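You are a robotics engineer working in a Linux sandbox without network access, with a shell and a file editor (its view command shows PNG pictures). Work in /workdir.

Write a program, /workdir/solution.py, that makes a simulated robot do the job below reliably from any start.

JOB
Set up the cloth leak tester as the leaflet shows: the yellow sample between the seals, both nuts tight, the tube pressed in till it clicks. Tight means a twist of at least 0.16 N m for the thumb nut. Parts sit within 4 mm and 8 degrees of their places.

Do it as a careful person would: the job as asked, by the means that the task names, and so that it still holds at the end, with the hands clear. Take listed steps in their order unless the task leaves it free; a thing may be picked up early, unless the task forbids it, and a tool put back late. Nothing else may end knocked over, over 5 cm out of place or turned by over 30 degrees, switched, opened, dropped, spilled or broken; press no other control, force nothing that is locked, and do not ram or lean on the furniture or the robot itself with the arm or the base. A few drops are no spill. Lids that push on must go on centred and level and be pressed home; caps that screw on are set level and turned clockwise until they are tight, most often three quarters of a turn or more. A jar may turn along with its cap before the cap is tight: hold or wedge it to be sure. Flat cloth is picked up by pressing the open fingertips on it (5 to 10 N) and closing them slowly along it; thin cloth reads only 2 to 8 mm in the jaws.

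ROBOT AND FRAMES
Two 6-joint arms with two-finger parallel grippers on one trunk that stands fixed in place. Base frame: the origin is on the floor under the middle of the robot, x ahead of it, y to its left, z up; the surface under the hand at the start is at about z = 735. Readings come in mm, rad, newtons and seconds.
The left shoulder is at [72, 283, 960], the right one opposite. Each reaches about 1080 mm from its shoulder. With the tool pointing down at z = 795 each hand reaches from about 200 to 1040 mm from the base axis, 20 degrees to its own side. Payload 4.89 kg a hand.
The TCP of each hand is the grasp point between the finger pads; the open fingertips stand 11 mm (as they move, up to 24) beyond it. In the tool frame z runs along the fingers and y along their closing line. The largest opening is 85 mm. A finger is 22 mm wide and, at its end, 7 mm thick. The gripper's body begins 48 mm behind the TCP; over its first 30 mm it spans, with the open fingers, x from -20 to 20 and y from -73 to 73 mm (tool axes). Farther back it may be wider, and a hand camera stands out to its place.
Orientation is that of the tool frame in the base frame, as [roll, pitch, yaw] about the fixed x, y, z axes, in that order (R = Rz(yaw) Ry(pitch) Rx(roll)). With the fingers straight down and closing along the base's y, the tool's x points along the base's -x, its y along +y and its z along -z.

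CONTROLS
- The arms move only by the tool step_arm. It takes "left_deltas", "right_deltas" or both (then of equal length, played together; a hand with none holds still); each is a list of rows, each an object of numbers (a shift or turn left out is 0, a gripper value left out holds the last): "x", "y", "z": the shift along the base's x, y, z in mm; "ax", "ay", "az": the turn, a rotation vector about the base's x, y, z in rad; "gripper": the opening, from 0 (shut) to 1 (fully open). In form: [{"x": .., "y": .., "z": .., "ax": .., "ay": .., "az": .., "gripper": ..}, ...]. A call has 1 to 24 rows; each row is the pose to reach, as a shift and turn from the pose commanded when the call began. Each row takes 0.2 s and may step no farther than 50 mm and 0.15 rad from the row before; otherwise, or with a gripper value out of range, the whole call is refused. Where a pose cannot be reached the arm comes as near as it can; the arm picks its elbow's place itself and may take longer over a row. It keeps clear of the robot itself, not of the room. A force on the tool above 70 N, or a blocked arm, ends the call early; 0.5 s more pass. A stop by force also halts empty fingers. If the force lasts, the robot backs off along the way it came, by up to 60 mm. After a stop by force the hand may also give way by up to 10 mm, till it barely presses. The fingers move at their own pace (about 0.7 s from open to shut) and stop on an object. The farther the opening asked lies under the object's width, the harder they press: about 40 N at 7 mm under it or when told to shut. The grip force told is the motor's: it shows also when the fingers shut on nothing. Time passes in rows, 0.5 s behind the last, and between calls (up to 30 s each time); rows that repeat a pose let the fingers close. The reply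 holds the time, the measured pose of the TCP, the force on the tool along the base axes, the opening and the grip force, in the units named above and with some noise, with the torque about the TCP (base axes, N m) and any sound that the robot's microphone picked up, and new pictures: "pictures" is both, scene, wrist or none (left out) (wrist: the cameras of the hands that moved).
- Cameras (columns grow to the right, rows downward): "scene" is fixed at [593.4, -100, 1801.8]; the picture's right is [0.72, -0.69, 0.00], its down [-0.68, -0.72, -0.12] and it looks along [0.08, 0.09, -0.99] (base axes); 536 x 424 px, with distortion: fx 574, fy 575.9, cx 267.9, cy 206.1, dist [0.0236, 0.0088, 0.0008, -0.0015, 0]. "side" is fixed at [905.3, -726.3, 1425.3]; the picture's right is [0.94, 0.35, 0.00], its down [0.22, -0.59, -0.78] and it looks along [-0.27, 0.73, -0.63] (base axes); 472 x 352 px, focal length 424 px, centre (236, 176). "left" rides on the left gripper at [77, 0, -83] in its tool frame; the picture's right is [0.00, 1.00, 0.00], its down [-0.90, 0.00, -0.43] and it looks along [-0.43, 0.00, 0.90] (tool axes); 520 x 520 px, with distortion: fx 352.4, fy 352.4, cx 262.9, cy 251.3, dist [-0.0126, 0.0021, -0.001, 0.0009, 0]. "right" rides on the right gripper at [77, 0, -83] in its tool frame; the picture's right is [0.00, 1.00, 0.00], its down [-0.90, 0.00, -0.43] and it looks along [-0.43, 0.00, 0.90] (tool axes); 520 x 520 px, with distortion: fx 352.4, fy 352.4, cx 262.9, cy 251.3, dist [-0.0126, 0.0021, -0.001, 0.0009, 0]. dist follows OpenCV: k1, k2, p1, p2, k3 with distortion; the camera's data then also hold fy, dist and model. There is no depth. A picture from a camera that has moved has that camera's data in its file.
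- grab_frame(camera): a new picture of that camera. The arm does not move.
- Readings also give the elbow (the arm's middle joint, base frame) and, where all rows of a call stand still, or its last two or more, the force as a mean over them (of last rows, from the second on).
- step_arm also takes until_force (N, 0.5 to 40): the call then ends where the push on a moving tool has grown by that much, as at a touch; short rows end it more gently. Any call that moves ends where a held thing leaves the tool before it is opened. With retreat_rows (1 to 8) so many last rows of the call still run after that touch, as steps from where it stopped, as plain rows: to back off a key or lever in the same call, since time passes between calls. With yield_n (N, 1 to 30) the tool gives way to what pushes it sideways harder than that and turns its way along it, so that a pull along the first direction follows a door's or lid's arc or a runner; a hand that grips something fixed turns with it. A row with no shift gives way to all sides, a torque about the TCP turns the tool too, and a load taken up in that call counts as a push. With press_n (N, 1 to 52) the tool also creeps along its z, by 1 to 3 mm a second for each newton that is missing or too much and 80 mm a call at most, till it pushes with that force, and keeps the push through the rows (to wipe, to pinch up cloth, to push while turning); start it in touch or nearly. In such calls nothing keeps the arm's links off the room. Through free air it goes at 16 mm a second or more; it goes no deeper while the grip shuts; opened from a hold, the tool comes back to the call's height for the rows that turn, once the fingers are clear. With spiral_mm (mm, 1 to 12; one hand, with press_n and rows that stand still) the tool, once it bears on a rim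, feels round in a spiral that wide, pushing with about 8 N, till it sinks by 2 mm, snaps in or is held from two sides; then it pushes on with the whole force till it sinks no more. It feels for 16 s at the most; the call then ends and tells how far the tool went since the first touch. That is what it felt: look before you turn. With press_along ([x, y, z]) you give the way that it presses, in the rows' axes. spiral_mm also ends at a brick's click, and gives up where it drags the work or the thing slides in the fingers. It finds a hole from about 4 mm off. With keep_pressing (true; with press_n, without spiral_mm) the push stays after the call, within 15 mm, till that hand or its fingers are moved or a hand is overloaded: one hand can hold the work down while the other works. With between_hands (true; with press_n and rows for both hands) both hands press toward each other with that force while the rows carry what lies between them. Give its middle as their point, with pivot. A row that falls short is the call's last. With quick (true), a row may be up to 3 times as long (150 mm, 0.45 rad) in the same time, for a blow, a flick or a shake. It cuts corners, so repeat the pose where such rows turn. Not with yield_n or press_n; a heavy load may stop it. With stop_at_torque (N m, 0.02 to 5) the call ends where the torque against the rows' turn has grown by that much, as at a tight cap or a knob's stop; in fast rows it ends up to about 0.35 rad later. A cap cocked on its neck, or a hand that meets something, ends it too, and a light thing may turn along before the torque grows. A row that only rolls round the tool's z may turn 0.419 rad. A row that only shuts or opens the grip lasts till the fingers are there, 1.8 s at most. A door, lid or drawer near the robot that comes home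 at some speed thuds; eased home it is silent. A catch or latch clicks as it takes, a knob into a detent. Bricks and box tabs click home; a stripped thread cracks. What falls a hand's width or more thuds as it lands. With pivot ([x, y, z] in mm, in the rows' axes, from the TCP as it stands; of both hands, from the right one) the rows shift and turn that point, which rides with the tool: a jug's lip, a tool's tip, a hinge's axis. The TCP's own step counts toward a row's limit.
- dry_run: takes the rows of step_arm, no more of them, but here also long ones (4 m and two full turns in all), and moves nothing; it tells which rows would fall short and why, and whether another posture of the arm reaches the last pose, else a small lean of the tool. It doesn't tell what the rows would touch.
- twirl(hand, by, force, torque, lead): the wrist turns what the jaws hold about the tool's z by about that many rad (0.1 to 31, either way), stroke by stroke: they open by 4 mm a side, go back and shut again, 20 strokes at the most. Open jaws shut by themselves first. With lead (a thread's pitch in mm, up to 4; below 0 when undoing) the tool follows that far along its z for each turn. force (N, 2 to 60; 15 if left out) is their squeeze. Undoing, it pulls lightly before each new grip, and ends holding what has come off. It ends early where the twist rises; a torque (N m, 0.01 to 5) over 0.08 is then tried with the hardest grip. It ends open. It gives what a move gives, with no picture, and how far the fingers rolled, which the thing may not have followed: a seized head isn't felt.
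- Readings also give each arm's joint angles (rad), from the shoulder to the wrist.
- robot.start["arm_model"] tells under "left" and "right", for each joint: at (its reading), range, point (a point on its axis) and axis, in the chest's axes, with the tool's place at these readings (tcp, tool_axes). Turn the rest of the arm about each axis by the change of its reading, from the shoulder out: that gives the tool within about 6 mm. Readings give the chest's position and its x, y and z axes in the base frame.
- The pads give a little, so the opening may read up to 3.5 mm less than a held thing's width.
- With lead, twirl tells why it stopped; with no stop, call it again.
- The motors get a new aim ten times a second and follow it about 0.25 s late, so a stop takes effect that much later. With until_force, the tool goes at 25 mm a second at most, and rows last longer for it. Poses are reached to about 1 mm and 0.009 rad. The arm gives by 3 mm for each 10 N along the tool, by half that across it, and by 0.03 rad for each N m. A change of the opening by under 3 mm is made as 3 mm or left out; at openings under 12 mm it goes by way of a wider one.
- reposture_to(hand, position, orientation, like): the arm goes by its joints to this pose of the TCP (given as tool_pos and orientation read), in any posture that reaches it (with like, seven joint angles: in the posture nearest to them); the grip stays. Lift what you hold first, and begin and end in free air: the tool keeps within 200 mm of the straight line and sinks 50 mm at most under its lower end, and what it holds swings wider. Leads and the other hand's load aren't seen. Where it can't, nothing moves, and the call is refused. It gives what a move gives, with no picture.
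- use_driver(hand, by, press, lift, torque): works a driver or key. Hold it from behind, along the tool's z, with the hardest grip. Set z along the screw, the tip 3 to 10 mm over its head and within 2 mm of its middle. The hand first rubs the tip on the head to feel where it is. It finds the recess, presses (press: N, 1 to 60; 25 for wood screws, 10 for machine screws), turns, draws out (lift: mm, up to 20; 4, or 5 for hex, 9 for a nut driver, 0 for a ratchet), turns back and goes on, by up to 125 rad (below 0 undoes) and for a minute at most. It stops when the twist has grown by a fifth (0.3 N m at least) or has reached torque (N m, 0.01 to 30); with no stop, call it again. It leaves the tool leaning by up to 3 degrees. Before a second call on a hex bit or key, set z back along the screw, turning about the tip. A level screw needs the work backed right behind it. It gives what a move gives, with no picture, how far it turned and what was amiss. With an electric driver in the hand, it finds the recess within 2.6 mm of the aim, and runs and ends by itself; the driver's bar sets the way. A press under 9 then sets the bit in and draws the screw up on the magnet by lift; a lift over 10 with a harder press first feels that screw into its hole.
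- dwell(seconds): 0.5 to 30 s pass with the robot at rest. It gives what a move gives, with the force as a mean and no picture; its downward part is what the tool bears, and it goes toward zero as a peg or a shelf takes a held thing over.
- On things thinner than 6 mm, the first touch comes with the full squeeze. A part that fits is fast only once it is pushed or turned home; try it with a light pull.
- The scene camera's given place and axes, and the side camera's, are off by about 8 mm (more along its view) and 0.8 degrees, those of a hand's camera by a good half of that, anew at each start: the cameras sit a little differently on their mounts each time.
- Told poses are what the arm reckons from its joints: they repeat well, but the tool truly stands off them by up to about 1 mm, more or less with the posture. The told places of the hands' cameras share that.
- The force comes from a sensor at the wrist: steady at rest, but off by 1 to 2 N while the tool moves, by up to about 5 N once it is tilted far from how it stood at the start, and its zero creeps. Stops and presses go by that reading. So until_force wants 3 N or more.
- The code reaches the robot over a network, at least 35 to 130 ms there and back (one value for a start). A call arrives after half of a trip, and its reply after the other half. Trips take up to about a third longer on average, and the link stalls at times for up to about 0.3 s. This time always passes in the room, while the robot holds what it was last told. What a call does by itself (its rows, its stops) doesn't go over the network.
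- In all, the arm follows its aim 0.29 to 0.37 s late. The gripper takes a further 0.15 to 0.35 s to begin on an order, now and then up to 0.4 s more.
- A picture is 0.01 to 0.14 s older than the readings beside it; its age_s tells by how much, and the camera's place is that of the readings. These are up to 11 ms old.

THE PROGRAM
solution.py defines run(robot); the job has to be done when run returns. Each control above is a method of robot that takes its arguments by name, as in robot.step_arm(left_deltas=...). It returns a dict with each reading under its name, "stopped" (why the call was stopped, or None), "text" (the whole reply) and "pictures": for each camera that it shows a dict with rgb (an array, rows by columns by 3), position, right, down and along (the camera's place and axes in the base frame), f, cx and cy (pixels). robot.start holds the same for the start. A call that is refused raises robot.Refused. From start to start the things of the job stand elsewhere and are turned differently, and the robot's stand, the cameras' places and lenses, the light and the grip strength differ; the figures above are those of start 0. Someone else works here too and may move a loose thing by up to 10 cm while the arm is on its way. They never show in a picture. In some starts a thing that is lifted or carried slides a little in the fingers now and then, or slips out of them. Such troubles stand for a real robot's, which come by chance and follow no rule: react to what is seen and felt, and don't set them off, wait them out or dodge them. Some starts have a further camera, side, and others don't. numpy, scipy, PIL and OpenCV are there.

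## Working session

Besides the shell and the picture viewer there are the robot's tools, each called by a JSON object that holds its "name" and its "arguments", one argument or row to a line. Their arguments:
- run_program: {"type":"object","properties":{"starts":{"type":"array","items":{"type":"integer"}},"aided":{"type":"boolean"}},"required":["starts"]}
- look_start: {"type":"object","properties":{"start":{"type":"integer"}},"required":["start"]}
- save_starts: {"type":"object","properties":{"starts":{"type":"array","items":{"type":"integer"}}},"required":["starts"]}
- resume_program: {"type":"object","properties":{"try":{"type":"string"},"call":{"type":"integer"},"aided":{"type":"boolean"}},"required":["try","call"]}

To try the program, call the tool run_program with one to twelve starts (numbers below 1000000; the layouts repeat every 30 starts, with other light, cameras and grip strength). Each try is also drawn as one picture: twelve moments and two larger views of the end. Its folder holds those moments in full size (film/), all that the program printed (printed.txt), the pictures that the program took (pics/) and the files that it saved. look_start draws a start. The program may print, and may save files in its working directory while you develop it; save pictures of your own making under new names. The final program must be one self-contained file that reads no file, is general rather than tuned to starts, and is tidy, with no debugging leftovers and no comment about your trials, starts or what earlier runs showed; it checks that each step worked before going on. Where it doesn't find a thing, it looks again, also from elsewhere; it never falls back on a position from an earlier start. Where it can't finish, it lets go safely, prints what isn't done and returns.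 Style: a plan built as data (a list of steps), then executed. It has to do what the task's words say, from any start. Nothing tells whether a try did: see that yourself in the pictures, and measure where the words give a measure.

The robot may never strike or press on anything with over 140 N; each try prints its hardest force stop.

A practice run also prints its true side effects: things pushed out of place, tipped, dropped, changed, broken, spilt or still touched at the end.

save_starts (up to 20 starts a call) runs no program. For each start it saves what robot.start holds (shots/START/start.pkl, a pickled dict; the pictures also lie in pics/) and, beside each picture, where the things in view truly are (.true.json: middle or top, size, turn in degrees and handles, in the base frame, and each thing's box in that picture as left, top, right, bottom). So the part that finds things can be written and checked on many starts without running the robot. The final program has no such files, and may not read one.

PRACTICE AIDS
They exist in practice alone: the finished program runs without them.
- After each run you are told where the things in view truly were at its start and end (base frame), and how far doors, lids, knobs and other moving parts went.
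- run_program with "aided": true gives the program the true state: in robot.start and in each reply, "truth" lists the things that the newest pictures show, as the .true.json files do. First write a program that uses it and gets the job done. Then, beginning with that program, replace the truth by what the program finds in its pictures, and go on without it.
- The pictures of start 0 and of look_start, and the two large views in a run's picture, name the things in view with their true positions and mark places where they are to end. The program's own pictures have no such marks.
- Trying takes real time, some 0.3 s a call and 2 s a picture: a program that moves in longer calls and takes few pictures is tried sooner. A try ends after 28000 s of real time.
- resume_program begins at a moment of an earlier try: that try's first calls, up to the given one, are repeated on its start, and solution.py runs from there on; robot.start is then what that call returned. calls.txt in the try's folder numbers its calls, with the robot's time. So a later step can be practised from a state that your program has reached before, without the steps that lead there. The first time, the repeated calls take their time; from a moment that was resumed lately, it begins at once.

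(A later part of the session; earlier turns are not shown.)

```bash
cd /workdir && cat src/10_geometry.py src/20_shapes.py src/30_body.py
```

```text
"""Sets up the cloth leak tester as its leaflet shows.

The parts are known by their shapes. They are found by fitting those shapes to the edges in the
hand camera's pictures, and every part is carried through the same cycle: look, grip, look at it in
the fingers, feel it into its seat, let go, look again. Lengths are in mm, angles in rad.
"""
from dataclasses import dataclass, replace
from functools import cached_property, lru_cache
from itertools import product

import cv2
import numpy as np
from scipy.optimize import least_squares
from scipy.spatial.transform import Rotation

PI = np.pi
FAR = 1e4
X, Y, Z = np.eye(3)


class Trouble(Exception):
    """Something did not go as meant; the step may be tried again."""


# ---------------------------------------------------------------------------------------- geometry

def turn(vector):
    return Rotation.from_rotvec(vector).as_matrix()


def turn_of(rotation):
    return Rotation.from_matrix(rotation).as_rotvec()


def frame(position=(0, 0, 0), rotation=np.eye(3)):
    """A pose, or a stack of poses, as a 4 x 4 matrix."""
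    position, rotation = np.asarray(position, float), np.asarray(rotation, float)
    pose = np.zeros(np.broadcast_shapes(position.shape[:-1], rotation.shape[:-2]) + (4, 4))
    pose[..., :3, :3], pose[..., :3, 3], pose[..., 3, 3] = rotation, position, 1
    return pose


def spun(axis, angles):
    return frame(rotation=turn(np.multiply.outer(angles, axis)))


def shifted(pose, shift):
    return frame(shift) @ pose


def inverse(pose):
    return np.linalg.inv(pose)


def carry(pose, points):
    """The points, given in the pose's own frame, in the frame that the pose is given in."""
    return np.asarray(points) @ np.swapaxes(pose[..., :3, :3], -1, -2) + pose[..., None, :3, 3]


def norm(vectors):
    return np.linalg.norm(vectors, axis=-1)


def unit(vectors):
    return vectors / (norm(vectors)[..., None] + 1e-12)


def angle_between(a, b):
    return np.arccos(np.clip((a * b).sum(-1), -1, 1))


def swing(a, b):
    """The smallest rotation that takes direction a to direction b."""
    return turn(unit(np.cross(a, b)) * angle_between(a, b))


def span(half, step):
    """Evenly spaced values to both sides of zero."""
    count = int(half / step + 0.01)
    return np.arange(-count, count + 1) * step


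def grid(*ranges):
    return np.stack(np.meshgrid(*ranges, indexing="ij"), -1).reshape(-1, len(ranges)).astype(float)


# ------------------------------------------------------------------------------------------ shapes

def block(half_x, half_y, bottom, top, x=0, y=0):
    """A solid is a box cut down to a ring: x, y, z of its middle, half sizes, outer and inner radius."""
    return x, y, (bottom + top) / 2, half_x, half_y, (top - bottom) / 2, FAR, -FAR


def barrel(radius, bottom, top, bore=-FAR, x=0, y=0, half_y=FAR):
    return x, y, (bottom + top) / 2, radius, min(radius, half_y), (top - bottom) / 2, radius, bore


def arc(radius, z, x=0, start=0, sweep=2 * PI):
    """An edge is a row of points, each with the direction of the edge there."""
    count = int(np.clip(radius * sweep / 2.5, 14, 48))
    a = start + (np.arange(count) + 0.5) * sweep / count
    return np.c_[x + radius * np.cos(a), radius * np.sin(a), z + 0 * a, -np.sin(a), np.cos(a), 0 * a]


def line(a, b):
    a, b = np.array(a, float), np.array(b, float)
    count = int(np.clip(norm(b - a) / 2.5, 2, 24))
    along = (np.arange(count)[:, None] + 1) / (count + 1)
    return np.c_[a + along * (b - a), np.tile(unit(b - a), (count, 1))]


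def rectangle(half_x, half_y, z):
    corners = [(half_x, half_y, z), (-half_x, half_y, z), (-half_x, -half_y, z), (half_x, -half_y, z)]
    return np.vstack([line(corners[i - 1], corners[i]) for i in range(4)])


@dataclass(eq=False)
class Shape:
    """A rigid thing in its own frame: z up, the origin in the middle of its foot."""
    solids: list
    edges: list = ()        # sharp edges
    flanks: list = ()       # round walls with an outline: x, bottom, top, radius below, radius above
    paint: tuple = ()       # its telling colour, and points on it that have that colour
    round: bool = True
    reversible: bool = False
    fallen: tuple = ()      # tilts at which it comes to rest when it is not upright
    grip: tuple = ()        # width in the jaws, and the heights between which it has that width
    tips: tuple = ()        # heights down to which the fingertips may reach, best first
    squeeze: float = 9      # how far under its width the jaws are driven
    squash: float = 0       # how far it gives way to them

    def __post_init__(self):
        self.solids = np.array(self.solids, float)
        low = (self.solids[:, :3] - self.solids[:, 3:6]).min(0)
        high = (self.solids[:, :3] + self.solids[:, 3:6]).max(0)
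        self.middle, self.half, self.height = (low + high) / 2, (high - low) / 2, high[2]
        self.flat = self.half[2] < self.half[0] / 3

    @property
    def held_width(self):
        return self.grip[0] - self.squash - 0.5

    def distance(self, points):
        """How far the points are outside the shape; never more than the true distance."""
        offset = points[..., None, :] - self.solids[:, :3]
        out = np.abs(offset) - self.solids[:, 3:6]
        radius = np.hypot(offset[..., 0], offset[..., 1])
        opening = np.sqrt(np.maximum(np.maximum(self.solids[:, 7], 0) ** 2 - self.solids[:, 4] ** 2, 0))
        ring = np.maximum(radius - self.solids[:, 6], self.solids[:, 7] - radius)
        ring = np.where(opening > 0, np.maximum(ring, opening - np.abs(offset[..., 0])), ring)
        side = np.hypot(np.maximum(out[..., 0], 0), np.maximum(out[..., 1], 0))
        side = np.maximum(side + np.minimum(out[..., :2].max(-1), 0), ring)
        outside = np.hypot(np.maximum(side, 0), np.maximum(out[..., 2], 0))
        return (outside + np.minimum(np.maximum(side, out[..., 2]), 0)).min(-1)

    def hides(self, points, eye, skin=0.4):
        """Which of the points cannot be seen from the eye, because the shape is in the way."""
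        start = points[:, None] - self.solids[:, :3]
        way = (eye - points)[:, None] + 1e-9
        half = self.solids[:, 3:6] - skin
        ends = np.stack([(-half - start) / way, (half - start) / way])
        enter, leave = np.maximum(ends.min(0).max(-1), 0), np.minimum(ends.max(0).min(-1), 1)
        length = (way[..., :2] ** 2).sum(-1)
        nearest = -(start[..., :2] * way[..., :2]).sum(-1) / length
        miss = (start[..., :2] ** 2).sum(-1) - nearest ** 2 * length
        outer, inner = (np.sqrt(np.maximum(np.maximum(radius, 0) ** 2 - miss, 0) / length)
                        for radius in (self.solids[:, 6] - skin, self.solids[:, 7] + skin))
        enter, leave = np.maximum(enter, nearest - outer), np.minimum(leave, nearest + outer)
        return ((leave > enter) & ((enter < nearest - inner) | (leave > nearest + inner))).any(1)

    def outline(self, eye):
        """The edges and outlines that show from the eye."""
        rows = list(self.edges)
        for x, bottom, top, below, above in self.flanks:
            radius = below + (above - below) * (eye[2] - bottom) / (top - bottom)
            away = np.hypot(eye[0] - x, eye[1])
            if abs(radius) < 0.8 * away:
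                for a in np.arctan2(eye[1], eye[0] - x) + np.arccos(radius / away) * np.array([1, -1]):
                    out = np.array([np.cos(a), np.sin(a), 0])
                    rows.append(line(x * X + below * out + bottom * Z, x * X + above * out + top * Z))
        rows = np.vstack(rows)
        return rows[~self.hides(rows[:, :3], eye)]

    @cached_property
    def hull(self):
        """Points that span the outside of the shape."""
        points = []
        for x, y, z, half_x, half_y, half_z, radius, _ in self.solids:
            for level in np.linspace(z - half_z, z + half_z, 2 + int(half_z / 15)):
                rim = rectangle(half_x, half_y, level)[::4] if radius == FAR else arc(radius, level)[::3]
                points.append(rim[:, :3] + (x, y, 0))
        return np.vstack(points)


def spots(*edges):
    return np.vstack(edges)[::2, :3]


RODS = (-58, 58)

BASE = Shape(
    [block(85, 55, 0, 15), barrel(31, 15, 21.5, bore=26)] + [barrel(4, 15, 123, x=x) for x in RODS],
    [rectangle(84.6, 54.8, 15), arc(31, 21.5), arc(26, 21.5)], [(x, 25, 120, 3.9, 3.9) for x in RODS],
    ("blue", spots(rectangle(74, 44, 15))), round=False)
CUP = Shape(
    [barrel(25, 0, 45, bore=23.2), barrel(25, 0, 2)],
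    [arc(25.2, 45), arc(23.2, 45), arc(24.8, 0)], [(0, 0, 45, 24.9, 25.1)],
    ("white", spots(arc(24.2, 45), arc(25, 30), arc(25, 15))), fallen=(0.3, PI / 2, PI),
    grip=(50, 8, 45), tips=(24, 32), squeeze=4)
SLEEVE = Shape(
    [barrel(9.5, 0, 55, bore=4.3)],
    [arc(r, z) for r in (9.4, 4.3) for z in (0, 55)], [(0, 0, 55, 9.4, 9.4)],
    ("black", spots(*(arc(9.5, z) for z in (10, 22, 34, 46)), arc(2.5, 55))), reversible=True,
    fallen=(PI / 2,), grip=(19, 0, 55), tips=(41, 33))
WELL_PLATE = Shape(
    [block(72, 28, 0, 8), barrel(27.7, 8, 29.5, bore=23.5, half_y=19.5)]
    + [barrel(9.5, 8, 29.5, bore=4.4, x=x) for x in RODS],
    [rectangle(72, 28, 0), rectangle(72, 28, 7.8), arc(13.9, 7.8)]
    + [arc(r, 29.5, x) for r in (9.5, 4.4) for x in RODS]
    + [arc(r, 29.5, start=a - 0.75, sweep=1.5) for r in (27.7, 23.5) for a in (0, PI)],
    [(x, 8, 29.5, 9.5, 9.5) for x in RODS],
    ("metal", spots(rectangle(42, 22, 8))), round=False, grip=(56, 0, 8), tips=(-3, 0.8, 4))
SEAL = Shape(
    [barrel(22, 0, 6, bore=14)], [arc(r, z) for r in (22, 14) for z in (0, 6)], (),
    ("red", spots(arc(18, 6), arc(18, 0))), reversible=True, grip=(44, 0, 6), tips=(1,), squeeze=19, squash=16)
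HOOP = Shape(
    [barrel(22, 0, 9)], [arc(r, z) for r in (22.1, 17.8) for z in (0, 9)], (),
    ("yellow", spots(*(arc(r, z) for r in (6, 13) for z in (0, 9)))), reversible=True,
    grip=(44, 0, 9), tips=(1.5, 4), squeeze=5)
CLAMP_PLATE = Shape(
    [block(72, 28, 0, 8), barrel(18, 8, 24, bore=13.2)],
    [rectangle(72, 28, 0), rectangle(72, 28, 7.8), arc(18, 23.8), arc(13.2, 23.8), arc(18, 8)]
    + [arc(4.5, 7.8, x) for x in RODS], [(0, 8, 24, 18, 18)],
    ("black", spots(rectangle(42, 22, 8))), round=False, grip=(56, 0, 8), tips=(-3, 0.8, 4))
NUT = Shape(
    [barrel(14.4, 4, 15, bore=4), barrel(8, 0, 4, bore=4)],
    [arc(14.2, 15), arc(4, 15), arc(14.2, 4), arc(8, 0), arc(4, 0)], [(0, 4, 15, 14.3, 14.3)],
    ("brass", spots(arc(7, 15), arc(11, 15), arc(11, 4))), fallen=(PI, PI / 2),
    grip=(28.5, 4, 15), tips=(4, 5.5))
TUBE = Shape(
    [barrel(12.5, 0, 150, bore=9.7)],
    [arc(r, z) for r in (12.4, 9.7) for z in (0, 150)], [(0, z, z + 75, 12.4, 12.4) for z in (0, 75)],
    ("glass", spots(*(arc(12.5, z) for z in (30, 60, 90, 120)))), reversible=True,
    fallen=(PI / 2,), grip=(25, 0, 150), tips=(125, 135), squeeze=7)
FUNNEL = Shape(
    [barrel(8, 0, 20), barrel(12.4, 20, 24), barrel(27.8, 49, 60, bore=25.8)]
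    + [barrel(12 + 0.63 * rise, 24 + rise, 29 + rise) for rise in range(0, 25, 5)],
    [arc(27.8, 60), arc(25.8, 60), arc(7.9, 0)],
    [(0, 0, 20, 8, 8), (0, 24, 49, 12, 27.8), (0, 49, 60, 27.8, 27.8)],
    ("orange", spots(arc(20, 49), arc(27.8, 54), arc(20, 36))), fallen=(1.19, PI),
    grip=(55.6, 49, 60), tips=(44, 48, 50.5), squeeze=5)

# What stands still, in the frame of the work board's top: x along it, y toward the leaflet.
BOARD_HALF = np.array([420, 165])
BOARD_THICK = 10.5
BOARD_TOP = 735 + BOARD_THICK
RAIL_HEIGHT = 8
BASE_ON_BOARD = frame((0, 20, 0))
FURNITURE = Shape([block(*BOARD_HALF, -BOARD_THICK, 0), block(600, 305, -60, -BOARD_THICK, y=100),
                   block(2000, 50, -700, 1500, y=455)])
HOLDERS = Shape(
    [barrel(3.5, 0, 25, x=x, y=-110) for x in (-300, -240)] + [barrel(14, 0, 25, x=260, y=110)]
    + [block(3, 24, 0, RAIL_HEIGHT, x + side, 105) for x in (-330, -245, -160) for side in (-10, 10)]
    + [block(3, 30, 0, RAIL_HEIGHT, x + side) for x in (-230, 230) for side in (-38, 38)])
LEAFLET = Shape([block(225, 170, -60, 6, y=165)])
LEAFLET_ON_BOARD = frame((0, 178, -BOARD_THICK), turn(0.96 * X))
TRUNK = Shape([block(155, 560, 600, 800, x=25), barrel(60, 800, 1600)])


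@dataclass(eq=False)
class Thing:
    name: str
    shape: Shape
    pose: np.ndarray
    match: float = 0        # how well it agreed with the pictures

    @property
    def middle(self):
        return carry(self.pose, [self.shape.middle])[0]

    def at(self, pose):
        return Thing(self.name, self.shape, pose)

    @property
    def tilt(self):
        """How far it is from upright."""
        tilt = angle_between(self.pose[:3, 2], Z)
        return min(tilt, PI - tilt) if self.shape.reversible else tilt

    def is_near(self, points, reach):
        """Which of the points are within reach of the box round the thing."""
        out = np.abs((points - self.middle) @ self.pose[:3, :3]) - self.shape.half
        return (out[..., 0] < reach) & (out[..., 1] < reach) & (out[..., 2] < reach)

    def distance(self, points):
        return self.shape.distance(carry(inverse(self.pose), points))

    def hides(self, points, eye):
        local = carry(inverse(self.pose), np.vstack([points, eye]))
        return self.shape.hides(local[:-1], local[-1])


# -------------------------------------------------------------------------------- the robot's body

FULL_OPENING = 85
DOWN = frame(rotation=np.diag([-1, 1, -1]))
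CAMERA = frame((77, 0, -83), np.array([[0, 1, 0], [-0.9024, 0, -0.431], [-0.431, 0, 0.9024]]).T)
PADS = Shape(
    [block(11, 3.3, -26, 11, y=side * 45.9) for side in (-1, 1)],
    [line(np.multiply(a, (1, side, 1)), np.multiply(b, (1, side, 1))) for side in (-1, 1) for a, b in (
        ((11, 42.6, 11), (11, 49.2, 11)), ((11, 42.6, 11), (-11, 42.6, 11)), ((11, 42.6, 11), (11, 42.6, -26)),
        ((11, 49.2, 11), (11, 49.2, -26)), ((-11, 42.6, 11), (-11, 42.6, -26)), ((11, 42.6, -26), (-11, 42.6, -26)))],
    (), ("any", np.array([(12, 46, 0), (12, -46, 0)])))


def fingertip(opening):
    """How far the fingertips stand beyond the TCP: the fingers swing forward as they shut."""
    return 11 + 0.95 * (np.sqrt(57.15 ** 2 - (opening / 2 - 4.9) ** 2) - 43)


@lru_cache(maxsize=None)
def finger_shape(opening):
    """The fingers as the hand camera sees them, drawn a little large."""
    inner, tip = opening / 2, fingertip(opening)
    layers = [(12, -0.5, 9, 37, -1.5), (10, 4, 17, 30, 6), (14, 4, 32, 60, 24), (21, -4, 45, 100, 42)]
    return Shape([block(half, (outside - inside) / 2, tip - back, tip - front, y=side * (inner + (inside + outside) / 2))
                  for half, inside, outside, back, front in layers for side in (-1, 1)])


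@lru_cache(maxsize=None)
def hand_balls(opening):
    """Balls (x, y, z, radius) in the tool frame that stand for the fingers, the gripper and its camera."""
    inner, tip = opening / 2, fingertip(opening)
    finger = [(x, inner + y, tip - back, 0) for x in (-11, -4, 4, 11) for y in (0, 7) for back in (0, 8)]
    finger += [(x, inner, tip - back, 0) for x in (-11, 0, 11) for back in (16, 26, 36)]
    finger += [(x, inner + y, tip - back, r) for x in (-5, 5)
               for y, back, r in ((7, 17, 6), (10, 27, 8), (17, 38, 10), (22, 52, 11))]
    finger += [(x, y, z, r) for x in (-10, 10) for y, z, r in
               ((inner + 3, tip - 52, 9), (inner / 2 + 9, -52, 9), (24, -62, 12), (42, -66, 12))]
    finger += [(0, 46 + inner / 4, -66, 17)]
    body = [(x, 0, -60, 12) for x in (-10, 0, 10)] + [(0, y, -102, 38) for y in (-12, 12)]
    body += [(0, 0, z, 43) for z in (-130, -165, -200)] + [(0, 0, -245, 60), (50, 0, -105, 16), (82, 0, -94, 30)]
    return np.array(finger + [(x, -y, z, r) for x, y, z, r in finger] + body, float)


class Linkage:
    """The kinematics of an arm, elbow up. The left arm is the mirror image of the right one."""

    def __init__(self, model, chest):
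        points, axes = np.array(model["point"]) + chest, np.array(model["axis"])
        self.mirror = np.diag([1, np.sign(axes[0][2]), 1, 1])
        self.origin = points[0] * np.diag(self.mirror)[:3]
        self.upper = norm(np.cross(points[3] - points[0], axes[1]))
        self.fore = norm(np.cross(points[4] - points[3], axes[1]))
        self.aside = abs((points[5] - points[0]) @ axes[1])
        self.wrist = norm(np.cross(points[6] - points[5], axes[6]))
        self.tool = abs((np.array(model["tcp"]) + chest - points[5]) @ axes[6])
        self.low, self.high = np.delete(np.array(model["range"]), 2, 0).T
        self.low = np.maximum(self.low + 0.08, (-2, -FAR, 0.25, -FAR, 0.45, -FAR))
        self.high = np.minimum(self.high - 0.08, (2, FAR, FAR, FAR, PI - 0.45, FAR))

    def joints(self, poses):
        """The joint angles for a stack of tool poses, and whether each is within easy reach."""
        poses = self.mirror @ poses @ self.mirror
        x, y, z = (poses[:, :3, 3] - self.tool * poses[:, :3, 2] - self.origin).T
        out = np.sqrt(np.maximum(x * x + y * y - self.aside ** 2, 1))
        pan = np.arctan2(y, x) - np.arctan2(self.aside, out)
        hand = (spun(Z, -pan) @ poses @ DOWN)[:, :3, :3]
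        pitch, lean = np.arctan2(hand[:, 0, 2], hand[:, 2, 2]), np.arcsin(np.clip(-hand[:, 1, 2], -1, 1))
        roll = np.arctan2(hand[:, 1, 0], hand[:, 1, 1])
        out, z = out - self.wrist * np.cos(pitch), z + self.wrist * np.sin(pitch)
        stretch = (out * out + z * z - self.upper ** 2 - self.fore ** 2) / (2 * self.upper * self.fore)
        elbow = np.arccos(np.clip(stretch, -1, 1))
        lift = np.arctan2(out, z) - np.arctan2(self.fore * np.sin(elbow), self.upper + self.fore * np.cos(elbow))
        joints = np.c_[pan, lift, elbow, lift + elbow - pitch, PI / 2 - lean, -roll]
        return joints, ((joints > self.low) & (joints < self.high)).all(1)

    def forward(self, joints):
        """The tool poses for a stack of joint angles, and balls that stand for the arm's links."""
        pan, lift, elbow, bend, lean, roll = joints.T
        plane = frame(self.origin) @ spun(Z, pan)
        upper = plane @ spun(Y, lift) @ frame(self.upper * Z)
        fore = upper @ spun(Y, elbow) @ frame(self.fore * Z)
        wrist = fore @ spun(Y, -bend) @ frame(self.aside * Y)
        tool = wrist @ frame(self.wrist * X) @ spun(X, PI / 2 - lean) @ spun(Z, -roll) @ DOWN @ frame(self.tool * Z)
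        links = [(upper, [(0, -137, -back, 62) for back in (0, 100, 200, 300)] + [(0, 0, 0, 68)]),
                 (fore, [(0, 0, -back, 45) for back in (70, 140, 210, 280)] + [(0, -12, 0, 52)]),
                 (wrist, [(0, -65, 0, 45), (-12, 0, 0, 52), (45, 0, 0, 45)])]
        centres = np.concatenate([carry(self.mirror @ link, np.array(balls)[:, :3]) for link, balls in links], 1)
        return self.mirror @ tool @ self.mirror, centres, np.array([b[3] for _, balls in links for b in balls])
```

```bash
cd /workdir && cat src/40_vision.py src/50_world.py
```

```text
# ------------------------------------------------------------------------------------------ vision

SURE = 0.5      # agreement with the pictures from which on a thing counts as found
GOOD = 0.66     # and from which on no better guess is looked for

# Colours against the grey of the board: ranges of log(red / green), log(green / blue), log(brightness).
COLOURS = {
    "red": ((0.55, 3), (-0.3, 0.55), (-1.2, 1.5)),
    "orange": ((0.35, 3), (0.45, 5), (-1.3, 1.5)),
    "yellow": ((-0.1, 0.35), (0.5, 5), (-0.4, 1.5)),
    "brass": ((-0.15, 0.4), (0.3, 5), (-1.2, 1.5)),
    "blue": ((-2, -0.2), (-0.8, -0.05), (-1.3, 0.7)),
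    "glass": ((-0.5, -0.03), (-0.3, 0.09), (-0.1, 1.2)),
    "white": ((-0.12, 0.12), (-0.12, 0.18), (0.03, 2)),
    "metal": ((-0.12, 0.12), (-0.15, 0.12), (-0.3, 2)),
    "black": ((-0.35, 0.25), (-0.35, 0.3), (-5, -0.3)),
    "any": ((-9, 9), (-9, 9), (-9, 9)),
    "grey": ((-0.08, 0.08), (-0.08, 0.08), (-0.4, 0.4)),
}


def sample(image, pixels):
    """The image at a 2-D array of pixel places; zero outside of it."""
    return cv2.remap(image, np.asarray(pixels, np.float32), None, cv2.INTER_LINEAR)


def doubled(directions):
    """Directions at twice their angle, so that opposite ones come out the same."""
    x, y = directions.T
    return np.c_[x * x - y * y, 2 * x * y]


class View:
    """One picture, freed of its distortion. `mount` is the camera's offset from its told place."""

    def __init__(self, picture, board=None, mount=np.eye(4), tool=None, fingers=None):
        axes = np.array([picture["right"], picture["down"], picture["along"]], float).T
        self.told = frame(picture["position"], turn(turn_of(axes))) if tool is None else tool @ CAMERA
        self.picture, self.board, self.mount, self.fingers = picture, board, mount, fingers
        self.lens = np.array([[picture["f"], 0, picture["cx"]],
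                              [0, picture.get("fy", picture["f"]), picture["cy"]], [0, 0, 1]], float)
        rgb = np.asarray(picture["rgb"], np.float32)
        self.size = np.array(rgb.shape[1::-1])
        bent = cv2.initUndistortRectifyMap(self.lens, np.array(picture.get("dist", [0] * 5), float), None,
                                           self.lens, tuple(map(int, self.size)), cv2.CV_32FC1)
        self.image = cv2.GaussianBlur(cv2.remap(rgb, *bent, cv2.INTER_CUBIC, borderMode=cv2.BORDER_REPLICATE),
                                      (0, 0), 0.7)
        self.painted = {}

    @property
    def pose(self):
        return self.told @ self.mount

    @property
    def eye(self):
        return self.pose[:3, 3]

    @property
    def matrix(self):
        return self.lens @ inverse(self.pose)[:3]

    def project(self, points):
        matrix = self.matrix
        rays = points @ matrix[:, :3].T + matrix[:, 3]
        return rays[..., :2] / np.maximum(rays[..., 2:], 1e-3)

    def shows(self, points, others=()):
        pixels = self.project(points)
        seen = ((pixels > 4) & (pixels < self.size - 5)).all(-1)
        for thing in [*others, self.fingers]:
            if thing is not None and seen.any():
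                seen[seen] = ~thing.hides(points[seen], self.eye)
        return seen

    def outline(self, thing):
        """Points on the thing's outline, their pixels, and the directions across the outline there."""
        rows = thing.shape.outline(carry(inverse(thing.pose), [self.eye])[0])
        points = carry(thing.pose, rows[:, :3])
        pixels = self.project(points)
        along = unit(self.project(points + 0.1 * rows[:, 3:] @ thing.pose[:3, :3].T) - pixels)
        return points, pixels, np.c_[-along[:, 1], along[:, 0]]

    def edges(self, thing, others, reach):
        """Pairs the thing's outline with the nearest clear edges within `reach` pixels.

        Gives the points, the directions across, how far off the edges lie, and how clear they are.
        """
        points, pixels, across = self.outline(thing)
        seen = self.shows(points, others)
        points, pixels, across = points[seen], pixels[seen], across[seen]
        if not len(points):
            return points, across, np.zeros(0), np.zeros(0)
        steps = np.arange(-reach - 1, reach + 1.1, 0.5)
        track = pixels[:, None] + steps[:, None] * across[:, None]
        along = (across[:, ::-1] * (1, -1))[:, None]
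        profile = sum(sample(self.image, track + side * along) for side in (-1.2, 0, 1.2)) / 3
        slope = norm(profile[:, 2:] - profile[:, :-2])
        before, here, after, steps = slope[:, :-2], slope[:, 1:-1], slope[:, 2:], steps[2:-2]
        clear = np.where((here > before) & (here >= after), here ** 2 / (here ** 2 + 7 ** 2), 0)
        best = np.arange(len(points)), (clear * np.exp(-1.2 * (steps / reach) ** 2)).argmax(1)
        bow = np.minimum(before[best] - 2 * here[best] + after[best], -1e-6)
        off = steps[best[1]] + np.clip(0.25 * (before[best] - after[best]) / bow, -0.5, 0.5)
        return points, across, off, clear[best]

    @cached_property
    def free(self):
        """1 where the picture is not covered by the fingers."""
        coarse = self.size // 4
        pixels = grid(np.arange(coarse[1]), np.arange(coarse[0]))[:, ::-1] * 4 + 1.5
        rays = np.c_[pixels, np.ones(len(pixels))] @ inverse(self.lens).T
        free = self.shows(carry(self.pose, 400 * rays)).reshape(coarse[::-1]).astype(np.float32)
        return cv2.resize(cv2.erode(free, np.ones((3, 3))), tuple(map(int, self.size)))

    @cached_property
    def grain(self):
        """For each pixel the direction of the edge there (as a doubled angle), and whether it is free."""
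        dx, dy = (cv2.Sobel(self.image, -1, *order, scale=1 / 8) for order in ((1, 0), (0, 1)))
        xx, xy, yy = (dx * dx).sum(2), (dx * dy).sum(2), (dy * dy).sum(2)
        grain = cv2.GaussianBlur(np.dstack([xx - yy, 2 * xy]) / (xx + yy + 6 ** 2)[..., None], (0, 0), 0.8)
        return np.dstack([grain * self.free[..., None], self.free])

    @cached_property
    def tones(self):
        """The picture's colours against the board's grey, or against its own middle tone."""
        logs = np.log(np.maximum(self.image, 0) + 6)
        tones = np.dstack([logs[..., 0] - logs[..., 1], logs[..., 1] - logs[..., 2], logs.mean(2)])
        found = tones[::8, ::8].reshape(-1, 3)
        found = found[found[:, :2].sum(1) < np.percentile(found[:, :2].sum(1), 50)]
        if self.board is not None:
            points = carry(self.board, grid(np.arange(-405, 410, 10), np.arange(-150, 155, 10), [0]))
            points = points[self.shows(points)]
            if len(points) > 60:
                found = sample(tones, self.project(points)[None])[0]
        return tones - np.median(found, 0)

    def colour(self, name):
        """For each pixel how well it has that colour, from 0 to 1."""
        if name not in self.painted:
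            low, high = np.array(COLOURS[name], np.float32).T
            inside = np.minimum(self.tones - low, high - self.tones) / np.float32([0.08, 0.08, 0.2])
            self.painted[name] = np.clip(inside.min(2) + 0.5, 0, 1) * self.free
        return self.painted[name]

    def paint(self, thing):
        """The points on the thing that face the camera and should have its telling colour."""
        points = carry(thing.pose, thing.shape.paint[1])
        return points[~thing.hides(points, self.eye)]


def best_of(guesses):
    return max((guess for guess in guesses if guess), key=lambda guess: guess.match, default=None)


def nudged(thing, step):
    """The thing's pose after a shift and a turn about its middle."""
    return frame(thing.middle + step[:3], turn(step[3:])) @ shifted(thing.pose, -thing.middle)


def fit(thing, views, doubt, others=(), axes=np.eye(3), reaches=(5, 4, 3, 2.5, 2, 2)):
    """The thing at the pose that best suits the pictures.

    `doubt` is how far its present pose may be off: three shifts and three turns, along `axes`.
    """
    basis = np.kron(np.eye(2), axes)
    trust = basis @ np.diag(1 / np.square(doubt)) @ basis.T
    thing, gone = thing.at(thing.pose), np.zeros(6)
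    for reach in reaches:
        normal, rest = trust.copy(), -trust @ gone
        for view in views:
            points, across, off, clear = view.edges(thing, others, reach)
            pull = np.stack([((view.project(points + 0.1 * axis) - view.project(points)) * across).sum(1) / 0.1
                             for axis in (X, Y, Z)], 1)
            rows = np.c_[pull, np.cross(points - thing.middle, pull)]
            weight = clear / (1 + (off / (0.3 * reach)) ** 2) ** 2
            normal += rows.T @ (rows * weight[:, None])
            rest += rows.T @ (off * weight)
        step = np.linalg.solve(normal, rest)
        thing.pose, gone = nudged(thing, step), gone + step
    thing.match = agreement(thing, views, others)
    return thing


def agreement(thing, views, others=()):
    """How well the thing at its pose agrees with the pictures, by outline and colour, from 0 to 1."""
    hits, tints = [np.zeros(8)], [np.full(2, 0.5)]
    for view in views:
        points, across, off, clear = view.edges(thing, others, 2)
        if len(points):
            grain = sample(view.grain, (view.project(points) + off[:, None] * across)[None])[0]
            aligned = np.where(grain[:, 2] < 0.5, 1, (unit(grain[:, :2]) * doubled(across)).sum(1))
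            hits.append(np.minimum(1.5 * clear, 1) * np.exp(-(off / 1.5) ** 2) * np.clip(2 * aligned - 0.7, 0, 1))
        points = view.paint(thing)
        pixels = view.project(points[view.shows(points, others)])
        if len(pixels):
            free = sample(view.free, pixels[None])[0] > 0.9
            tints.append(sample(view.colour(thing.shape.paint[0]), pixels[None])[0][free])
    return np.concatenate(hits).mean() * min(1, 0.4 + 1.2 * np.concatenate(tints).mean())


def scan(thing, views, shifts):
    """How much the pictures speak for the thing at each of the shifts from its pose."""
    def spread(view, points, moves):
        matrix = view.matrix.astype(np.float32)
        rays = np.float32(points) @ matrix[:, :3].T + matrix[:, 3] + (np.float32(moves) @ matrix[:, :3].T)[:, None]
        return rays[..., :2] / np.maximum(rays[..., 2:], 1)

    if len(shifts) > 20000:
        return np.concatenate([scan(thing, views, half) for half in np.array_split(shifts, 2)])
    middle = thing.middle + shifts.mean(0)
    views = [view for view in views if (np.abs(view.project(middle) - view.size / 2) < view.size * 0.7).all()]
    edge, tint, count, area = np.zeros((4, len(shifts)))
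    for view in views:
        points = view.paint(thing)
        if len(points):
            pixels = spread(view, points[::1 + len(points) // 16], shifts)
            tint += sample(view.colour(thing.shape.paint[0]), pixels).mean(1)
            area += sample(view.free, pixels).mean(1)
    tint /= area + 0.05
    likely = tint > 0.15
    for view in views if likely.any() else ():
        points, _, across = view.outline(thing)
        few = slice(None, None, 1 + len(points) // 90)
        grain = sample(view.grain, spread(view, points[few], shifts[likely]))
        edge[likely] += (grain[..., :2] * doubled(across[few])).sum(2).mean(1)
        count[likely] += grain[..., 2].mean(1)
    return edge / (count + 0.25) * np.minimum(1, 0.3 + 1.2 * tint)


def seek(thing, views, shifts, doubt, others=(), axes=np.eye(3), turns=((0, 0, 0),), reaches=(4, 3, 2.5, 2, 2)):
    """The thing fitted to the pictures, starting from the best of these shifts and turns along `axes`."""
    shifts = shifts @ axes.T
    starts = [thing.at(nudged(thing, np.r_[0, 0, 0, axes @ step])) for step in turns]
    scores = np.array([scan(start, views, shifts) for start in starts])
    which, shift = np.unravel_index(scores.argmax(), scores.shape)
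    return fit(thing.at(shifted(starts[which].pose, shifts[shift])), views, doubt, others, axes, reaches)


def calibrate(base, views, mount):
    """Finds how the hand camera sits, and with it the base's pose, from views of the base and of the pads.

    Each view is first matched by itself. Sets `mount` and gives the base.
    """
    blurred = {**views[0].picture, "rgb": np.mean([view.picture["rgb"] for view in views], 0)}
    hand = View(blurred, mount=mount, tool=np.eye(4))
    pads = seek(Thing("pads", PADS, np.eye(4)), [hand], grid(span(13, 0.5), span(13, 0.5), span(12, 3)),
                (2, 2, 4, 0.01, 0.01, 0.01), axes=CAMERA[:3, :3])
    shifts = grid(span(20, 1), span(20, 1), span(8, 8))
    alone = [seek(base, [view], shifts, (5, 5, 8, 0.02, 0.02, 0.03)) for view in views]
    sightings = []
    for view, thing in [(hand, pads)] + list(zip(views, alone)):
        points, across, off, clear = view.edges(thing, (), 2)
        if thing.match > SURE:
            sightings.append((view, carry(inverse(thing.pose), points), view.project(points) + off[:, None] * across,
                              across * clear[:, None]))
    if len(sightings) < 5:
        raise Trouble("the base does not show well enough to calibrate the camera")
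    heading = np.arctan2(base.pose[1, 0], base.pose[0, 0])

    def misfit(values):
        mount[:] = frame(values[:3], turn(values[3:6] / 400))
        pose = frame(base.pose[:3, 3] + values[6:9], turn((heading + values[9] / 400) * Z))
        errors = [((view.project(points if view is hand else carry(pose, points)) - pixels) * across).sum(1)
                  for view, points, pixels, across in sightings]
        return np.r_[np.concatenate(errors), values[:6] / 5], pose

    errors, pose = misfit(least_squares(lambda values: misfit(values)[0], np.zeros(10), loss="soft_l1", f_scale=0.5).x)
    if np.median(np.abs(errors)) > 0.6:
        raise Trouble("the views of the base do not agree")
    return base.at(pose)


def find_board(views, height):
    """The rough pose of the work board, from the colours on it in pictures that may be partly covered."""
    pitch = 6
    xs, ys = np.arange(-300, 1700, pitch), np.arange(-1400, 1000, pitch)
    floor = grid(xs, ys, [height + 12]).reshape(len(xs), len(ys), 3)
    marks = {"grey": [(0, 0, *BOARD_HALF)], "blue": [(0, 20, 85, 55)], "yellow": [(-330, 105, 20, 20)],
             "red": [(-245, 105, 22, 22), (-160, 105, 22, 22)]}
    maps = {name: np.max([sample(view.colour(name), view.project(floor)) for view in views], 0) for name in marks}
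    window = span(80 * pitch, pitch)
    best = (-FAR, None)
    for yaw in np.radians(np.arange(-180, 180, 2.5)):
        local = grid(window, window) @ turn(yaw * Z)[:2, :2]
        score = 0
        for name, boxes in marks.items():
            inside, around = (np.any([(np.abs(local - box[:2]) < np.add(box[2:], margin)).all(1) for box in boxes], 0)
                              for margin in (0, 30))
            around &= ~inside
            kernel = (inside / inside.sum() - 0.7 * around / around.sum()).reshape(len(window), -1)
            weight = 1 if name in ("grey", "blue") else 0.5
            score = score + weight * cv2.matchTemplate(maps[name], kernel.astype(np.float32), cv2.TM_CCORR)
        i, j = np.unravel_index(score.argmax(), score.shape)
        if score[i, j] > best[0]:
            best = score[i, j], frame((xs[i + 80], ys[j + 80], height), turn(yaw * Z))
    return best[1]


# ------------------------------------------------------------------------- what is where, as known

# How far a pose may be off before it is fitted: three shifts and three turns.
RESTING = (4, 4, 0.6, 0.006, 0.006, 0.1)
LEANING = (5, 5, 5, 0.25, 0.25, 0.25)
SEATED = (1.5, 1.5, 1, 0.004, 0.004, 0.01)
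TILTS = grid(span(0.6, 0.2), span(0.6, 0.2), [0])


class World:
    """The furniture and the last seen poses of the base and the parts."""

    def __init__(self):
        self.board = np.eye(4)
        self.things = {}

    @property
    def base(self):
        return self.things["base"]

    def others(self, name=None):
        return [thing for thing in self.things.values() if thing.name != name]

    def obstacles(self, name=None):
        fixtures = [Thing("furniture", FURNITURE, self.board), Thing("holders", HOLDERS, self.board),
                    Thing("leaflet", LEAFLET, self.board @ LEAFLET_ON_BOARD), Thing("trunk", TRUNK, np.eye(4))]
        return fixtures + self.others(name)

    def spot(self, x, y, z=0):
        return carry(self.board, [(x, y, z)])[0]

    def ground(self, points, name=None):
        """The height of the table, the board or the plate that lies under each of the points."""
        heights = np.full(len(points), self.board[2, 3] - BOARD_THICK)
        for thing in self.obstacles(name)[:1] + [thing for thing in self.others(name) if not thing.shape.round]:
            _, _, z, half_x, half_y, half_z = thing.shape.solids[0, :6]
            over = (np.abs(carry(inverse(thing.pose), points)[:, :2]) < (half_x, half_y)).all(1)
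            heights[over] = np.maximum(heights[over], thing.pose[2, 3] + z + half_z)
        return heights

    def is_vacant(self, thing):
        """Whether the thing would be clear of all else that is known."""
        points = np.vstack([carry(thing.pose, thing.shape.hull), thing.middle])
        return all(other.distance(points).min() > -3.5 and norm(other.middle - thing.middle) > 4
                   for other in self.obstacles(thing.name)[2:])

    def refine(self, thing, views):
        """The thing fitted as it rests; or leaning on something, where that suits the pictures better."""
        others = self.others(thing.name)
        resting = seek(thing, views, grid(span(7, 0.7), span(7, 0.7), [0]), RESTING, others)
        guesses = [fit(resting, views, LEANING, others, reaches=(8, 6, 5, 4, 3, 2.5, 2, 2))]
        if max(resting.match, guesses[0].match) < GOOD:
            guesses.append(seek(thing, views, grid(span(9, 1.5), span(9, 1.5), span(10, 2)), LEANING, others, turns=TILTS))
        leaning = best_of(guesses)
        return leaning if leaning.match > resting.match + 0.07 else resting

    def rests(self, shape, tilts, turns):
        """Poses in which the shape rests at these tilts, with its middle over the origin."""
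        for tilt, share in product(tilts, np.arange(turns) / turns):
            level = tilt in (0, PI)
            if share == 0 or not (level and shape.round):
                yaw = share * (PI if level or shape.reversible else 2 * PI)
                pose = frame(rotation=self.board[:3, :3]) @ spun(Z, yaw) @ spun(Y, tilt) @ frame(-shape.middle)
                yield shifted(pose, -carry(pose, shape.hull)[:, 2].min() * Z)

    def search(self, name, shape, views, around=None, radius=0, any_way=False, shun=(), tile=60):
        """Looks for a thing all over the table, or round a point. Gives the best guess, if there is one."""
        middle = self.spot(0, 0) if around is None else around
        pitch = np.clip(1.5 * min(norm(view.eye - middle) / view.lens[0, 0] for view in views), 1, 2.2)
        tiles = carry(self.board, grid(span(600, tile), 50 + span(270, tile), [0]))
        tiles = [spot + grid(*[np.arange(-tile / 2, tile / 2, pitch)] * 2, [0]) for spot in tiles]
        if around is not None:
            tiles = [places[norm(places[:, :2] - around[:2]) < radius] for places in tiles]
        tiles = [np.c_[places[:, :2], self.ground(places, name)] for places in tiles if len(places)]
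        guesses = []
        rests = self.rests(shape, (0,) + shape.fallen, 24) if any_way else self.rests(shape, [0], 1)
        for rest, lift, places in product(rests, (0, RAIL_HEIGHT) if shape.flat else (0,), tiles):
            thing = Thing(name, shape, shifted(rest, places[0] + lift * Z))
            score = scan(thing, views, places - places[0])
            guesses.append((score.max(), thing.at(shifted(thing.pose, places[score.argmax()] - places[0]))))
        chosen = []
        for score, thing in sorted(guesses, key=lambda guess: -guess[0])[:150]:
            rivals = sum(norm(other.middle - thing.middle) < 25 for other in chosen)
            if score > 0.12 and len(chosen) < 6 and rivals < 3 and self.is_vacant(thing):
                chosen += [thing] * all(norm(thing.middle - place) > 25 for place in shun)
        return best_of(filter(self.is_vacant, (self.refine(thing, views) for thing in chosen)))

    def find(self, name, shape, views, around=None, radius=0, shun=()):
        """The thing, upright or fallen, if the pictures show it well enough."""
        thing = self.search(name, shape, views, around, radius, shun=shun)
        if thing and thing.match < 0.8:
            thing = best_of([thing, self.search(name, shape, views, thing.middle, 45, True, shun)])
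        if not thing or thing.match < SURE + 0.08:
            thing = best_of([thing, self.search(name, shape, views, around, radius, True, shun)])
        return thing if thing and thing.match > SURE else None

    def free_rests(self, shape, tilt, near):
        """Poses in which the shape can be put down on a free part of the board, not far from a point."""
        spots = carry(self.board, grid(span(360, 30), np.arange(-120, 91, 30), [14]))
        room = np.min([thing.distance(spots) for thing in self.obstacles()[1:]], 0) - norm(shape.half)
        spots = spots[np.argsort(norm(spots - near) - 12 * np.minimum(room, 45))[:3]] - 14 * Z
        rest = next(self.rests(shape, [tilt], 1))
        turned = spun(Z, np.radians(np.arange(0, 360, 30))) @ rest
        return np.concatenate([shifted(turned @ spun(Z, half), spot) for spot in spots for half in (0, PI)[:1 + bool(tilt)]])
```

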